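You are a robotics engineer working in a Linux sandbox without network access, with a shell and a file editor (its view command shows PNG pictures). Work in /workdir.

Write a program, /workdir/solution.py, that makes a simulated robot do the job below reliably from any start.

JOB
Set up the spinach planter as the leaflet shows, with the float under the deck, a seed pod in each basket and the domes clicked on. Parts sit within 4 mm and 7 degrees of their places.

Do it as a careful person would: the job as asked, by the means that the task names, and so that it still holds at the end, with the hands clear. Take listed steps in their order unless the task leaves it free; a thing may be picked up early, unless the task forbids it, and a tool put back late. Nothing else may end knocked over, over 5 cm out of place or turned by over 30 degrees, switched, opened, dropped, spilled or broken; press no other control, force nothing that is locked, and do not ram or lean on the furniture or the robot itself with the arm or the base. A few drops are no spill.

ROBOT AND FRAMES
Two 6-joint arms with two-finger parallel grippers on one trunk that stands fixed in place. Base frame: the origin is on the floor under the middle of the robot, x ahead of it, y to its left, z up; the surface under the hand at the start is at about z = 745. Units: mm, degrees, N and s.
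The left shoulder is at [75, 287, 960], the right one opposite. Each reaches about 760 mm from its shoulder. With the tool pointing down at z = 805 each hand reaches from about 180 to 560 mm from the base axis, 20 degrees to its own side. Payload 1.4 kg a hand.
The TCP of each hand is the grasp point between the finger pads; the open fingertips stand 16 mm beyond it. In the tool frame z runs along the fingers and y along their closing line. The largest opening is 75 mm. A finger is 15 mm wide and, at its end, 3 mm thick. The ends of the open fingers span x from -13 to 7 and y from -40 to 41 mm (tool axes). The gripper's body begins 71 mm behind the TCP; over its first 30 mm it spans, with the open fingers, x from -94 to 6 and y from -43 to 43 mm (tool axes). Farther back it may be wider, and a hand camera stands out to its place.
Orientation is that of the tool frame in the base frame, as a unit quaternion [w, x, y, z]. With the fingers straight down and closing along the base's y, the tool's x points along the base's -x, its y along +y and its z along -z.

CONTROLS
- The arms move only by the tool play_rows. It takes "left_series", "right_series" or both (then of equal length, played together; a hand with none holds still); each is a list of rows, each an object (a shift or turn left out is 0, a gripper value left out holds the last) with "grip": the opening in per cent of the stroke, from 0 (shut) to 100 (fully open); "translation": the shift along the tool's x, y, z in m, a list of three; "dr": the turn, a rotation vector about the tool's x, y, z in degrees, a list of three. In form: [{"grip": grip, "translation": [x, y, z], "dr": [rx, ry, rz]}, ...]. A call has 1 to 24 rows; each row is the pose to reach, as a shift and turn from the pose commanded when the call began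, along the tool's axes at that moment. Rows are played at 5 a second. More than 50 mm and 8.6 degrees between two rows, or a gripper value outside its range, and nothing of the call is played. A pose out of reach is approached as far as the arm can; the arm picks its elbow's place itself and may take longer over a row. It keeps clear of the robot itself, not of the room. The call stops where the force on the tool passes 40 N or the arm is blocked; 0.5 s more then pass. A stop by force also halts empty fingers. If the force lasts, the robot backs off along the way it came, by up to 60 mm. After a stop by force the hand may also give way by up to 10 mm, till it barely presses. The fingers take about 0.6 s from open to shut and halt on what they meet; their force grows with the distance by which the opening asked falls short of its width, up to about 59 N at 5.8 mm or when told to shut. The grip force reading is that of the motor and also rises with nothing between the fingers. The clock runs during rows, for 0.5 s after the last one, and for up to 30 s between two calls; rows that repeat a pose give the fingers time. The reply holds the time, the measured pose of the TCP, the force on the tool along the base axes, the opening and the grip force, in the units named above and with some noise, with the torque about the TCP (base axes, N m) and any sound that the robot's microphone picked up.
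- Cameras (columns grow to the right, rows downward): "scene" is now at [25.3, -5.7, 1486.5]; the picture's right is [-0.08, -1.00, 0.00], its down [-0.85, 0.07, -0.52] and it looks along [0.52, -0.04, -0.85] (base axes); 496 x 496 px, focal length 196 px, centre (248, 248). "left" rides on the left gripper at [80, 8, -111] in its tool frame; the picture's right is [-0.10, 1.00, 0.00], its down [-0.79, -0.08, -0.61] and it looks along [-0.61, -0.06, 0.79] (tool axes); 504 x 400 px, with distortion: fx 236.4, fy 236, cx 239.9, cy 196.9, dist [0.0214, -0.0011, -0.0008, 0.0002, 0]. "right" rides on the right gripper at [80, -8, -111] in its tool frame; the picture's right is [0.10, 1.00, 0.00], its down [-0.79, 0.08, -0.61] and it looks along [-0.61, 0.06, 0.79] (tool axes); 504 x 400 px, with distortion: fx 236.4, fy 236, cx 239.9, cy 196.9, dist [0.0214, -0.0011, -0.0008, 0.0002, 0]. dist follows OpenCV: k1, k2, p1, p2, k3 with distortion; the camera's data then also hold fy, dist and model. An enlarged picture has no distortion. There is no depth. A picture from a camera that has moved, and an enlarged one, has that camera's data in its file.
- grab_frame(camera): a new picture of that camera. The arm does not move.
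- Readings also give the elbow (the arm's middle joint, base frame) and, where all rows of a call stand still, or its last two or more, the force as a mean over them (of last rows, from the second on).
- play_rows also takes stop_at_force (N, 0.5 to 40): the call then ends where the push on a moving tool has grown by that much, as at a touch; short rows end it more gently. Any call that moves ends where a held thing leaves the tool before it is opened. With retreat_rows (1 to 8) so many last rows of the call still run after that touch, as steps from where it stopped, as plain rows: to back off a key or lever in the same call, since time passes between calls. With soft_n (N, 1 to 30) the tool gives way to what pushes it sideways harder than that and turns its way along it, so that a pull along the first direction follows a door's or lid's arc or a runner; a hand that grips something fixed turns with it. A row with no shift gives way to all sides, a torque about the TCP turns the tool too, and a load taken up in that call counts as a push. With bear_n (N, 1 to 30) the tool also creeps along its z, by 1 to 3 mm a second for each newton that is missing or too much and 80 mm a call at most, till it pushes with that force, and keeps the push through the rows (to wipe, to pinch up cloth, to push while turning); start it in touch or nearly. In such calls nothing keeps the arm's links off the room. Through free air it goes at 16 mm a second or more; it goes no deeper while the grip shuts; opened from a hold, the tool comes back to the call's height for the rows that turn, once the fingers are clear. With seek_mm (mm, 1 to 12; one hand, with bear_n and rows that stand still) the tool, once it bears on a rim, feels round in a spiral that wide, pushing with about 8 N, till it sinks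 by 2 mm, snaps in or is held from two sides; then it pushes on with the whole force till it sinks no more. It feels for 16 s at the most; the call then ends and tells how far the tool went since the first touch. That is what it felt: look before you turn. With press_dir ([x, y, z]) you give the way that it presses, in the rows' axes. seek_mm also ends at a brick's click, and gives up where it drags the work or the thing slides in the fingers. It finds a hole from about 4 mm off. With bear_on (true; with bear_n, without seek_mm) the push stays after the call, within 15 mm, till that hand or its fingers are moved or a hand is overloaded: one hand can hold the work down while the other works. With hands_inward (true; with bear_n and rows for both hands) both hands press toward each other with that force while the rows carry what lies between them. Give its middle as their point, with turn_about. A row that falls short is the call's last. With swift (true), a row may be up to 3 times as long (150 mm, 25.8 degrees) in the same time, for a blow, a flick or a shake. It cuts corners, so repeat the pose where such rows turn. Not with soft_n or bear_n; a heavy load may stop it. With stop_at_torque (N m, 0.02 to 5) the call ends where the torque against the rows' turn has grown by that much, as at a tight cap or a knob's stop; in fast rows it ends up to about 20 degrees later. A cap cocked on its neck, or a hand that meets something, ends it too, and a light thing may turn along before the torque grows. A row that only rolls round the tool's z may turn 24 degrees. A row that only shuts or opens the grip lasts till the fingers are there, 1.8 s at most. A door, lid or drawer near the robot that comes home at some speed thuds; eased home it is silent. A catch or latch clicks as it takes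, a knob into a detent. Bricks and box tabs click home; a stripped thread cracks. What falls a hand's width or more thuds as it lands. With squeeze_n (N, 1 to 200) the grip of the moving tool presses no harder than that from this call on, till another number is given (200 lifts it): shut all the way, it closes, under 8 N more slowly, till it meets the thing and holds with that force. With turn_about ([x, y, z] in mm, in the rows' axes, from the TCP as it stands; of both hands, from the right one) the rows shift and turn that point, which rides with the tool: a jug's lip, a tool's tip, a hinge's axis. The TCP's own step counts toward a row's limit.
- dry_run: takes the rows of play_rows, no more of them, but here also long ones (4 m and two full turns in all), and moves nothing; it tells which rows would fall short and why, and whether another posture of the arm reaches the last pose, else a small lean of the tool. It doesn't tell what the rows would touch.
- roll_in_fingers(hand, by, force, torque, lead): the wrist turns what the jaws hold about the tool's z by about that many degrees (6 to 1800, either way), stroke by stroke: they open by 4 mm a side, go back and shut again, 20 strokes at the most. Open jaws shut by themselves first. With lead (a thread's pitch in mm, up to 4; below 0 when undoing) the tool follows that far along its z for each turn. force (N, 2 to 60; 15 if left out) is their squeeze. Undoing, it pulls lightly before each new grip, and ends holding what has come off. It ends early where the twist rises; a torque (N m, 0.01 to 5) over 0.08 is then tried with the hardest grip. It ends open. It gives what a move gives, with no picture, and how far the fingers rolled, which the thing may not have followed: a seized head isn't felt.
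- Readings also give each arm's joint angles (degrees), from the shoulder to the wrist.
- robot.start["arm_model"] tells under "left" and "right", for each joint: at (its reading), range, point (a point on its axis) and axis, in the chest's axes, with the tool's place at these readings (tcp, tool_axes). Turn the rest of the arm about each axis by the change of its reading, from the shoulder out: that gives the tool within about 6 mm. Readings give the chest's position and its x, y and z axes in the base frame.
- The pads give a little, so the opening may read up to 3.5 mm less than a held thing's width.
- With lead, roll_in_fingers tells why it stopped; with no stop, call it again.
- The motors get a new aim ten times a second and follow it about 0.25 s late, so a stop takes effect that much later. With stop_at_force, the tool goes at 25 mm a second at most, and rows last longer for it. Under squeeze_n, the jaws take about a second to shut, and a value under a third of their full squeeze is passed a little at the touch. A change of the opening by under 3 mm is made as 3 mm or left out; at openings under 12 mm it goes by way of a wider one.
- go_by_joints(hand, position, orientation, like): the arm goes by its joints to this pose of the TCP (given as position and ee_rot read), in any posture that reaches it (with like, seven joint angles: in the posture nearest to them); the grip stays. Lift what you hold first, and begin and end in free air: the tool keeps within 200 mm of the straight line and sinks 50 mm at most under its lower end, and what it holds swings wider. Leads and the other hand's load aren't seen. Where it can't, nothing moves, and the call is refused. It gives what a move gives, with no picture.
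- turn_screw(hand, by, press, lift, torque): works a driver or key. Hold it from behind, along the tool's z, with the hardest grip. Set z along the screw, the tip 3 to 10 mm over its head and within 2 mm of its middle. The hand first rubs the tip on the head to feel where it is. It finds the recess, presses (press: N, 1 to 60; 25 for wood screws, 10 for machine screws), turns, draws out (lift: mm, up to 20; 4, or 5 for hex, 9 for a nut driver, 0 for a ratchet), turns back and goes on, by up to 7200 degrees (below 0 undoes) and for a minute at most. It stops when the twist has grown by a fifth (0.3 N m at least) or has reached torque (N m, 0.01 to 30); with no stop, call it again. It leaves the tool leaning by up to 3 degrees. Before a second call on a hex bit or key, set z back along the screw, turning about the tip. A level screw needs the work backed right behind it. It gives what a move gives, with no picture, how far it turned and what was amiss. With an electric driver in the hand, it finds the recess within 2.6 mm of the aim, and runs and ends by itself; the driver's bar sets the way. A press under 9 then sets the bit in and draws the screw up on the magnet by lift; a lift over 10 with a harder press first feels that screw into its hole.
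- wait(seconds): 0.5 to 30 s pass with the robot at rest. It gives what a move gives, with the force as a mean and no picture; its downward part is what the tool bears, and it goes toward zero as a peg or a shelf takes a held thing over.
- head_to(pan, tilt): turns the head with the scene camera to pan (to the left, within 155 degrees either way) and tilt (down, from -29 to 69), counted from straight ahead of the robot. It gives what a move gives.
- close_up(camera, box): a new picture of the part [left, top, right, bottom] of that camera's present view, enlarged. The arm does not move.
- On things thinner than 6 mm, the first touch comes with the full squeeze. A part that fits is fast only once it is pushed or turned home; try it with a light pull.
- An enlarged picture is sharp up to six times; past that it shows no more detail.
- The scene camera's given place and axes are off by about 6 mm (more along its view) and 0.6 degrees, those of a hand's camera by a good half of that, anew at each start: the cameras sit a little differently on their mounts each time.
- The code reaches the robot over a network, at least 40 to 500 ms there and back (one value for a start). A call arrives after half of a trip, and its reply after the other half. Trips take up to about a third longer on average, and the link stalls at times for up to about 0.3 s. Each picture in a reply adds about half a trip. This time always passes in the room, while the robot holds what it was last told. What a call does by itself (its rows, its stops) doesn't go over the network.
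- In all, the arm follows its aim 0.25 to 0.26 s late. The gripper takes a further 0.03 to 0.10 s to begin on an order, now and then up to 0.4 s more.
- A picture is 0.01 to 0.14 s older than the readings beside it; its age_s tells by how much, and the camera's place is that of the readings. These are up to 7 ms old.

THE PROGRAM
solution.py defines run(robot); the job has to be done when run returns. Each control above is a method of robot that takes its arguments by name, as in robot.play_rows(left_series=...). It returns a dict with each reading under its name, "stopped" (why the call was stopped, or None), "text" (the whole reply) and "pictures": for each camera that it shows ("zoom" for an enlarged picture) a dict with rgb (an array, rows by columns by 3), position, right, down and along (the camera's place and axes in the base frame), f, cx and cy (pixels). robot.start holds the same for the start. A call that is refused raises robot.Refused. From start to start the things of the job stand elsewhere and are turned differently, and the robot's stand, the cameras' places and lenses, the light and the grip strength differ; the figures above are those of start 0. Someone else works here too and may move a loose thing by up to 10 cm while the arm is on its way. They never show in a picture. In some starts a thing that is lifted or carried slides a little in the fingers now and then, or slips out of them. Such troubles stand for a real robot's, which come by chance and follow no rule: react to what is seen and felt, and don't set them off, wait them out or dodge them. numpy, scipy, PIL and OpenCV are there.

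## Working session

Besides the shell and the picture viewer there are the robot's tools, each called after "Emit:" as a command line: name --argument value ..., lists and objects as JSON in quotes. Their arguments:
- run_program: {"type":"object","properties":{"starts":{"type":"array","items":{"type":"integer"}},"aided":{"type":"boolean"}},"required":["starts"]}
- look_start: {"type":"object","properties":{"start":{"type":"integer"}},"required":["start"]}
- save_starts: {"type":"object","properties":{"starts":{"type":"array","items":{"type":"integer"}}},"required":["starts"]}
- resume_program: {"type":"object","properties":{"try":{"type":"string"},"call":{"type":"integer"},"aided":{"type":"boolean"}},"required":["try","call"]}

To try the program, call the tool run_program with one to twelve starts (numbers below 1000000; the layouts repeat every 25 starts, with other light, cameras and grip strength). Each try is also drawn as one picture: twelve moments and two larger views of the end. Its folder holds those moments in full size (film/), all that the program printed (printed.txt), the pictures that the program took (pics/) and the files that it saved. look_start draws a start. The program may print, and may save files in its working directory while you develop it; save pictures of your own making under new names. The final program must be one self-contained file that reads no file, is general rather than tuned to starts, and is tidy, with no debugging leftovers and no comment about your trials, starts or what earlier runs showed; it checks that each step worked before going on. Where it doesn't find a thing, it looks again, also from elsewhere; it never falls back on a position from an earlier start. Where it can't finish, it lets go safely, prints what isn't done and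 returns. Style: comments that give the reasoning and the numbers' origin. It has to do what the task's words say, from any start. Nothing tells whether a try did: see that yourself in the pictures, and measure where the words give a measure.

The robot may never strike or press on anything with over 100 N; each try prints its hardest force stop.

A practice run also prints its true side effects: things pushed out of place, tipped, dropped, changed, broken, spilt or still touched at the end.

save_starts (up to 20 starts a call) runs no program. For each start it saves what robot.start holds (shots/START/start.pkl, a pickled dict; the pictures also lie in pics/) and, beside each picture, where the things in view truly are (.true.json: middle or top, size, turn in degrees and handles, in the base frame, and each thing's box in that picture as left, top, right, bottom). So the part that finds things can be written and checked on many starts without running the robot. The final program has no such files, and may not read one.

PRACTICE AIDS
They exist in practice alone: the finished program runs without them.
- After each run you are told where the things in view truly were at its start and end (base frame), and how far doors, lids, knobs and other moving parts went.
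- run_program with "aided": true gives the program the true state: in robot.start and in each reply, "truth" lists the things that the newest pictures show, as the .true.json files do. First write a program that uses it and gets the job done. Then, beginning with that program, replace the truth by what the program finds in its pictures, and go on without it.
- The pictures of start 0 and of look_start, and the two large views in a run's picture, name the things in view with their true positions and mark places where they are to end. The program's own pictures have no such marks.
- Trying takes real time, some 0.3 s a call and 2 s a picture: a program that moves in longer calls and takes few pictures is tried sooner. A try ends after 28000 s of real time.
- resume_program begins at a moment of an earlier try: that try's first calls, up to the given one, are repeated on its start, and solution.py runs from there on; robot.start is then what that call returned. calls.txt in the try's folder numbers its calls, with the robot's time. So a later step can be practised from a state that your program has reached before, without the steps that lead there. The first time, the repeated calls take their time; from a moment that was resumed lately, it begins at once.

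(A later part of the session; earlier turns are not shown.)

```bash
cd /workdir && cut -c1-230 runs/013_start10/out.txt | grep -v calib
```

```text
[7] deck 1.0 168 [469.   19.5 767.1]
[7] light bar 0.7554347826086957 139 [564.1  18.7 756.9]
[10] holder 0.8271604938271605 134 [ 565.5 -266.5  757.1] tank [368.9  20.3 757. ]
[10] survey 0.92 dome@[ 517. -387.  762.] tilt 0 ERR [ 0.4 -1.2 -0.3] true tilt 0
[10] survey 0.91 pod@[631. 376. 776.] tilt 0 ERR [ 11.2   7.7 -11.9] true tilt 0
[10] survey 0.91 basket@[425. 365. 784.] tilt 1 ERR [0.7 1.7 0.4] true tilt 0
[10] survey 0.9 dome@[ 384. -388.  762.] tilt 0 ERR [-0.1 -1.3 -0.3] true tilt 0
[10] survey 0.87 dome@[ 598. -387.  762.] tilt 0 ERR [81.5 -1.  -0.4] true tilt 0
[10] survey 0.86 float@[ 501. -300.  804.] tilt 0 ERR [ 1.4 -1.4 -0.2] true tilt 0
[10] survey 0.85 basket@[428. 282. 784.] tilt 1 ERR [0.9 1.5 0.4] true tilt 0
[10] survey 0.84 basket@[322. 337. 784.] tilt 1 ERR [0.5 1.8 0.4] true tilt 0
[10] survey 0.82 pod@[494. 393. 788.] tilt 1 ERR [ 0.8  1.5 -0. ] true tilt 0
[10] survey 0.82 dome@[ 410. -261.  774.] tilt 0 ERR [-0.3 -0.4 -0.4] true tilt 0
[10] survey 0.82 pod@[642. 307. 776.] tilt 0 ERR [0.8 1.1 0. ] true tilt 0
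[10] survey 0.78 basket@[549. 431. 773.] tilt 1 ERR [0.8 1.6 0.6] true tilt 0
[10] survey 0.72 pod@[584. 291. 788.] tilt 0 ERR [ 0.8  1.1 -0.2] true tilt 0
[24] [-0.3  0.5  0.5  1.7 -0.3 -2.2 14.3  3.   0.6 -0.  -0.9 -0.1 -2.   1.8 -4.6  0.1  0.4 -0.1  0.   0.   0.3  0.4]
[42] [ 0.2  0.9  0.3  0.3  2.6  2.6  2.6  3.4  2.9  0.  -1.   0.1 -1.6  1.3 -0.7  0.1  0.   0.   0.   0.   0.3  0.1]
[42] ===== 0 float
[42] plan right 1.9 [ 500.7 -300.3  778.8] tilt 0 q [-6. 40. 83. 56. -2. 97.] 29 hold [ 0.  0. 76.] 0
[44] again 0.96 [-1.1  0.8  0.4] float@[ 500. -300.  804.] tilt 0 ERR [ 0.4 -0.8  0.1] true tilt 0
[44] plan right 1.7 [ 499.5 -299.6  779.1] tilt 0 q [-6. 41. 82. 57. -3. 97.] 29 hold [ 0.  0. 76.] 0
[46] close 0.96 89 0.2 [-0.1 -0.5  0.2  0.1 -0.  -0. ] float@[ 500. -300.  804.] tilt 0 ERR [ 0.4 -1.3  0.3] true tilt 0
[48] settle [ 0.9  2.6  0.4 -0.  -0.  -0.1] [ 0.   0.   0.   0.  -0.8  0.3] [ 0.   0.   0.2 -0.2 -0.6  0.3]
[49] grip [-0.7 -0.8 -0.9  0.6 -0.  -0.2] width 9.8 0.1 moved [-0.4 -0.4 -0.4 -0.2  0.  -0. ]
[50] lift [ 0.5 -1.2 -0.1  0.1  0.4  0.5] [-0.4, -0.4, -1.1]
[51] held 0.98 50 0.6 [-1.5 -0.1 -0.4  0.  -0.4  0. ] float@[ 500. -299.  824.] tilt 1 ERR [ 0.2 -0.6  0.7] true tilt 1
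[53] held 1.0 32 0.0 [ 0.   0.2  0.1 -0.1 -0.1 -0. ] float@[428. -94. 889.] tilt 0 ERR [ 1.  -0.1  0.5] true tilt 0
[53] tank 0.95 106 0.2 [ 0.4 -0.  -0.3  0.  -0.   0. ]
[53] place q [23. 34. 73. 73. -4. 81.] drop 7.0 open 25
[54] at 16 [ 0.  -0.3  0.2  0.   0.1  0.5]
[55] in [ 0.2  0.1 -0.5 -0.1  0.   0.3] [0.1, 0.7, 0.9]
[58] tank 0.98 142 1.2 [ 1.1 -1.1 -0.  -0.   0.1 -0. ]
[58] placed 0.84 73 [-0.7  0.9 -0.5  0.7  0.9 -0. ] TRUE (array([   0., -115.,   51.]), 0, None, [])
[58] ===== 1 deck
[58] plan left 6.4 [469.   19.5 775.1] tilt 0 q [-38.  62.  54.  59.   5.  54.] 71 hold [ 0.  0. 16.] 5
[62] again deck 0.99 151 [-0.7 -0.7  0.9 -0.   0.  -0.3] deck@[468.  19. 776.] tilt 0 ERR [-0.6 -0.6  1. ] true tilt 0
[62] plan left 5.4 [468.3  18.8 776. ] tilt 0 q [-38.  61.  54.  59.   5.  55.] 66 hold [ 0.  0. 16.] 5
[64] close 1.0 137 0.8 [ 0.3  1.2  0.1 -0.   0.1  0.2] deck@[469.  20. 776.] tilt 0 ERR [-0.3  0.6  1.1] true tilt 0
[66] grip [ 0.8 -0.5  1.3 -0.1 -0.1 -0.1] width 56.6 54.5 moved [ 0.3 -0.2  0.6  0.1  0.1  0. ]
[67] lift [-0.1 -1.  -0.1 -0.1 -0.  -0.4] [0.2, 0.6, -1.1]
[68] held 0.99 101 2.2 [ 0.7  0.1 -1.9  0.2  0.1 -0.4] deck@[467.  21. 795.] tilt 1 ERR [-0.1  0.7  3.3] true tilt 1
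[70] held 0.88 90 0.3 [ 0.1  0.1 -0.1  0.   0.1 -0.1] deck@[288.  21. 877.] tilt 0 ERR [0.2 0.6 2.7] true tilt 0
[70] tank 0.95 71 1.1 [ 0.   0.2 -0.8 -0.1  0.   0.1]
[70] place q [-55.  24.  94.  55.   4.  37.] drop 6.0 open 74
[72] settle [-0.8 -0.7 -0.7  0.2 -0.2 -0.1] [0.  0.  0.  0.  0.3 0. ] [ 0.  -0.   0.6 -0.6  0.3 -0.1]
[73] settle [ 0.5 -0.4  1.7  0.4 -0.4 -0.2] [ 0.  -0.3  0.   0.   0.   0. ] [ 0.   0.1 -0.4  0.5  0.1  0.1]
[74] settle [ 0.9 -0.4  0.9  0.3 -0.6 -0.1] [ 0.  -0.3  0.   0.   0.   0. ] [ 0.  -0.1  0.1 -0.2  0.  -0.1]
[75] settle [ 0.8 -0.2  1.1  0.4 -0.6 -0.2] [ 0.  -0.2  0.   0.   0.   0.2] [ 0.  -0.   0.   0.   0.   0.4]
[76] settle [ 0.7 -0.3  1.   0.4 -0.6  0.2] [ 0.  -0.2  0.   0.   0.   0. ] [ 0.  -0.  -0.   0.  -0.  -0.1]
[77] settle [ 0.7 -0.3  0.9  0.4 -0.6  0.2] [ 0.  -0.2  0.   0.   0.   0. ] [ 0.  -0.3  0.  -0.   0.1  0.3]
[77] at 40.0 [-0.6 -0.2  0.6 -0.6  0.5 -0.5]
[79] settle [-0.7  0.5 -1.1  0.2  0.2  0.3] [ 0.   0.2  0.   0.   0.  -0.3] [-0.1  0.2  0.2 -0.1 -0.2 -0.2]
[79] at 11.0 [ 0.3  0.3 -0.7  0.2 -0.2 -0.1]
[80] in [-0.2  0.2  2.7  0.1 -0.1 -0. ] [0.6, 0.8, 1.9]
[83] tank 0.7 116 1.9 [-0.8 -0.3  1.1 -0.1  0.   0. ]
[83] placed 0.97 143 [ 0.6  2.2  3.5  0.7  0.6 -0.1] TRUE (array([ 1., -1., 70.]), 0, None, [])
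[83] ===== 2 basket
[83] plan left 3.5 [428.2 282.3 792.9] tilt 1 q [ -9.  30. 107.  42.   1.  82.] 64 hold [ 0.  0. 46.] 0
[85] again 0.8 [-2.   0.   1.7] basket@[426. 282. 786.] tilt 1 ERR [-1.   1.7  2.1] true tilt 0
[85] plan left 3.3 [426.2 282.4 794.6] tilt 1 q [-10.  29. 108.  41.  -0.  82.] 64 hold [ 0.  0. 46.] 0
[87] close 0.58 51 1.3 [-1.  -1.3  0.4 -0.2  0.4  0. ] basket@[425. 281. 787.] tilt 0 ERR [-1.8  0.5  2.6] true tilt 0
[89] grip [-0.7  0.1  0.1 -0.2 -0.2  0.1] width 43.6 0.2 moved [-0.2  0.3 -0.1  0.1  0.1 -0.1]
[90] lift [ 0.1 -1.2 -0.1  0.1 -0.2  0. ] [-0.5, -0.5, -1.3]
[91] held 0.74 57 3.4 [-1.  -0.3  1.6  0.3  1.2  0. ] basket@[425. 282. 803.] tilt 2 ERR [-1.1 -0.1  1. ] true tilt 1
[93] held 0.74 56 0.1 [-0.3 -0.1 -0.2  0.1 -0.7 -0. ] basket@[308. -41. 878.] tilt 1 ERR [-0.8 -0.1  1. ] true tilt 1
[93] tank 0.57 129 2.0 [-0.3 -2.   1.1 -0.   0.   0. ]
[93] place q [-60.  33.  78.  66.   3.  93.] drop 7.0 open 59
[94] at 43.5 [ 0.1  1.9 -0.   0.1 -0.  -0.1]
[95] in [-2.2 -0.2 -1.4  0.2  0.2  0.1] [-0.2, 1.1, 0.8]
[98] tank 0.79 205 1.0 [ 0.6  0.3  0.5  0.2  0.1 -0.1]
[98] placed 0.87 80 [-2.2 -1.6  2.2 -0.5  1.3  0. ] TRUE (array([  0., -62.,  65.]), 0, None, [])
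[98] ===== 6 pod
[98] plan left 3.4 [493.9 392.7 792. ] tilt 1 q [ 7. 41. 86. 51.  0. 99.] 46 hold [ 0.  0. 54.] 0
[100] again 0.76 [-2.2 -0.6  0.4] pod@[492. 392. 788.] tilt 1 ERR [-1.4  1.   0.4] true tilt 0
[100] plan left 3.4 [491.7 392.1 792.4] tilt 1 q [ 6. 41. 87. 50. -1. 98.] 46 hold [ 0.  0. 54.] 0
[102] close 0.94 95 1.4 [-0.3 -0.8  0.2  0.1  0.1  0. ] pod@[491. 391. 789.] tilt 1 ERR [-1.6  0.1  0.6] true tilt 0
[104] PRINT the fingers closed to 34 mm on the pod
[111] survey 0.93 dome@[ 517. -387.  762.] tilt 0 ERR [ 0.4 -1.1 -0.3] true tilt 0
[111] survey 0.91 pod@[631. 376. 776.] tilt 0 ERR [ 11.2   7.7 -11.9] true tilt 0
[111] survey 0.9 basket@[425. 365. 784.] tilt 1 ERR [0.7 1.7 0.4] true tilt 0
[111] survey 0.89 dome@[ 598. -387.  762.] tilt 0 ERR [81.3 -0.8 -0.4] true tilt 0
[111] survey 0.89 dome@[ 384. -388.  762.] tilt 0 ERR [-0.3 -1.3 -0.3] true tilt 0
[111] survey 0.86 dome@[ 410. -260.  774.] tilt 0 ERR [-0.4 -0.3 -0.4] true tilt 0
[111] survey 0.84 basket@[322. 338. 784.] tilt 1 ERR [0.6 1.8 0.5] true tilt 0
[111] survey 0.82 pod@[642. 307. 776.] tilt 0 ERR [0.9 1.1 0. ] true tilt 0
[111] survey 0.8 pod@[494. 393. 788.] tilt 0 ERR [ 0.8  1.5 -0.1] true tilt 0
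[111] survey 0.79 basket@[549. 431. 773.] tilt 1 ERR [0.8 1.6 0.6] true tilt 0
[111] survey 0.72 pod@[584. 290. 788.] tilt 0 ERR [ 0.9  1.1 -0.1] true tilt 0
[111] plan left 4.2 [493.9 392.8 791.9] tilt 0 q [ 16.  50.  71.  58.   0. -42.] 46 hold [ 0.  0. 54.] 0
[113] again 0.97 [-1.6  0.1 -0. ] pod@[492. 393. 788.] tilt 1 ERR [-0.9  1.6 -0.1] true tilt 0
[113] plan left 3.4 [492.2 392.8 791.9] tilt 1 q [ 16.  49.  72.  58.  -0. -42.] 46 hold [ 0.  0. 54.] 0
[115] close 0.9 91 0.9 [-0.1 -0.6  0.4 -0.2  0.1  0. ] pod@[492. 392. 788.] tilt 1 ERR [-0.9  1.1  0.4] true tilt 0
[117] PRINT the fingers closed to 30 mm on the pod
[123] survey 0.93 dome@[ 517. -387.  762.] tilt 0 ERR [ 0.3 -1.2 -0.4] true tilt 0
[123] survey 0.91 pod@[631. 376. 776.] tilt 0 ERR [ 11.2   7.6 -11.9] true tilt 0
[123] survey 0.91 basket@[425. 365. 784.] tilt 1 ERR [0.7 1.7 0.4] true tilt 0
[123] survey 0.87 dome@[ 384. -388.  762.] tilt 0 ERR [-0.2 -0.9 -0.3] true tilt 0
[123] survey 0.87 dome@[ 598. -387.  762.] tilt 0 ERR [81.4 -0.7 -0.4] true tilt 0
[123] survey 0.84 basket@[322. 338. 784.] tilt 1 ERR [0.7 1.9 0.4] true tilt 0
[123] survey 0.82 pod@[642. 307. 776.] tilt 0 ERR [0.9 1.1 0. ] true tilt 0
[123] survey 0.82 dome@[ 410. -260.  774.] tilt 0 ERR [-0.5 -0.2 -0.4] true tilt 0
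[123] survey 0.78 basket@[549. 431. 773.] tilt 1 ERR [0.8 1.5 0.6] true tilt 0
[123] survey 0.72 pod@[497. 395. 788.] tilt 1 ERR [3.7 3.7 0. ] true tilt 0
[123] survey 0.72 pod@[584. 291. 788.] tilt 0 ERR [ 0.8  1.1 -0.2] true tilt 0
[123] plan left 4.3 [496.8 394.9 792. ] tilt 1 q [ 17.  48.  73.  57.  -0. -56.] 46 hold [ 0.  0. 54.] 0
[125] again 0.97 [-4.5 -1.8 -0. ] pod@[492. 393. 788.] tilt 1 ERR [-0.8  1.8  0. ] true tilt 0
[125] plan left 3.4 [492.3 393.  792. ] tilt 1 q [ 17.  47.  75.  56.   0. -56.] 46 hold [ 0.  0. 54.] 0
[127] close 0.92 92 0.4 [-0.1  0.1  0.3 -0.   0.1 -0. ] pod@[492. 393. 788.] tilt 1 ERR [-0.9  2.   0.3] true tilt 0
[129] PRINT the fingers closed to 31 mm on the pod
[135] survey 0.94 dome@[ 517. -387.  762.] tilt 0 ERR [ 0.4 -1.4 -0.3] true tilt 0
[135] survey 0.91 pod@[631. 376. 776.] tilt 0 ERR [ 11.2   7.7 -11.9] true tilt 0
[135] survey 0.9 basket@[425. 365. 784.] tilt 1 ERR [0.7 1.7 0.4] true tilt 0
[135] survey 0.89 dome@[ 598. -387.  762.] tilt 0 ERR [81.3 -0.7 -0.4] true tilt 0
[135] survey 0.88 dome@[ 384. -388.  762.] tilt 0 ERR [-0.2 -1.4 -0.3] true tilt 0
[135] survey 0.85 basket@[322. 338. 784.] tilt 1 ERR [0.6 1.9 0.5] true tilt 0
[135] survey 0.84 dome@[ 410. -260.  774.] tilt 0 ERR [-0.5 -0.2 -0.4] true tilt 0
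[135] survey 0.83 pod@[642. 307. 776.] tilt 0 ERR [0.8 1.1 0. ] true tilt 0
[135] survey 0.82 pod@[494. 393. 788.] tilt 0 ERR [ 0.7  1.5 -0.1] true tilt 0
[135] survey 0.79 basket@[549. 431. 773.] tilt 1 ERR [0.7 1.6 0.6] true tilt 0
[135] survey 0.7 pod@[584. 290. 788.] tilt 0 ERR [ 0.8  1.  -0.1] true tilt 0
[135] ===== 13 dome
[135] plan right 4.0 [ 384.3 -388.3  760.9] tilt 0 q [-22.  35. 111.  33.  -2.  51.] 65 hold [ 0.  0. 15.] 0
[137] again 0.77 [ 0.2 -0.8  2.1] dome@[ 385. -389.  764.] tilt 2 ERR [ 0.1 -2.2  1.8] true tilt 0
[137] plan right 3.2 [ 384.5 -389.1  763. ] tilt 2 q [-21.  36. 108.  37.  -1.  52.] 65 hold [ 0.  0. 15.] 0
[139] close 0.71 54 3.4 [-0.6  1.   1.2 -0.1 -1.8  0. ] dome@[ 383. -388.  765.] tilt 1 ERR [-1.  -1.1  3. ] true tilt 0
[141] settle [ 1.6  0.7  0.8 -0.1 -0.2  0.1] [ 0.   0.   0.  -0.2 -0.4  0. ] [-0.   0.1  0.  -0.3 -0.7 -0. ]
[142] settle [ 0.3 -0.7  1.5 -0.6  0.2  0.1] [ 0.  -0.3  0.   0.   0.2  0. ] [-0.1 -0.2  0.3 -0.4  0.2 -0.4]
[143] settle [ 0.3  0.9  1.3 -0.3  0.4 -0.2] [ 0.   0.   0.   0.  -0.3  0. ] [ 0.   0.2 -0.1  0.2 -0.4  0. ]
[144] grip [-0.4  0.4 -1.6  0.8 -0.4  0.1] width 41.2 35.2 moved [ 0.2 -0.3 -0.4 -0.1 -0.2  0.1]
[145] lift [ 0.3 -1.  -0.4  0.3  0.3  0.1] [-0.4, 0.1, -1.1]
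[146] held 0.44 20 1.8 [ 1.5 -0.1 -1.1 -0.2 -0.3  0. ] dome@[ 385. -386.  785.] tilt 2 ERR [-0.6 -0.1  2.3] true tilt 2
[148] held 0.81 38 6.7 [ 1.9  0.5 -2.5  0.3  1.2 -0. ] dome@[427. -38. 892.] tilt 1 ERR [0.6 1.6 3.5] true tilt 0
[148] tank 0.57 140 3.7 [-1.6 -1.8  0.3  0.2 -0.1  0.1]
[148] PRINT Traceback (most recent call last):
  File "solution.py", line 1841, in run
    try: _run(_D['R'])
         ~~~~^^^^^^^^^
  File "solution.py", line 1744, in run
    job.place(job.pick(seat), seat)
    ~~~~~~~~~^^^^^^^^^^^^^^^^^^^^^^
  File "solution.py", line 1675, in place
    seated, drop, opening = self.stance_for(arm, seat, tank)
    ^^^^^^^^^^^^^^^^^^^^^
TypeError: cannot unpack non-iterable NoneType object
```

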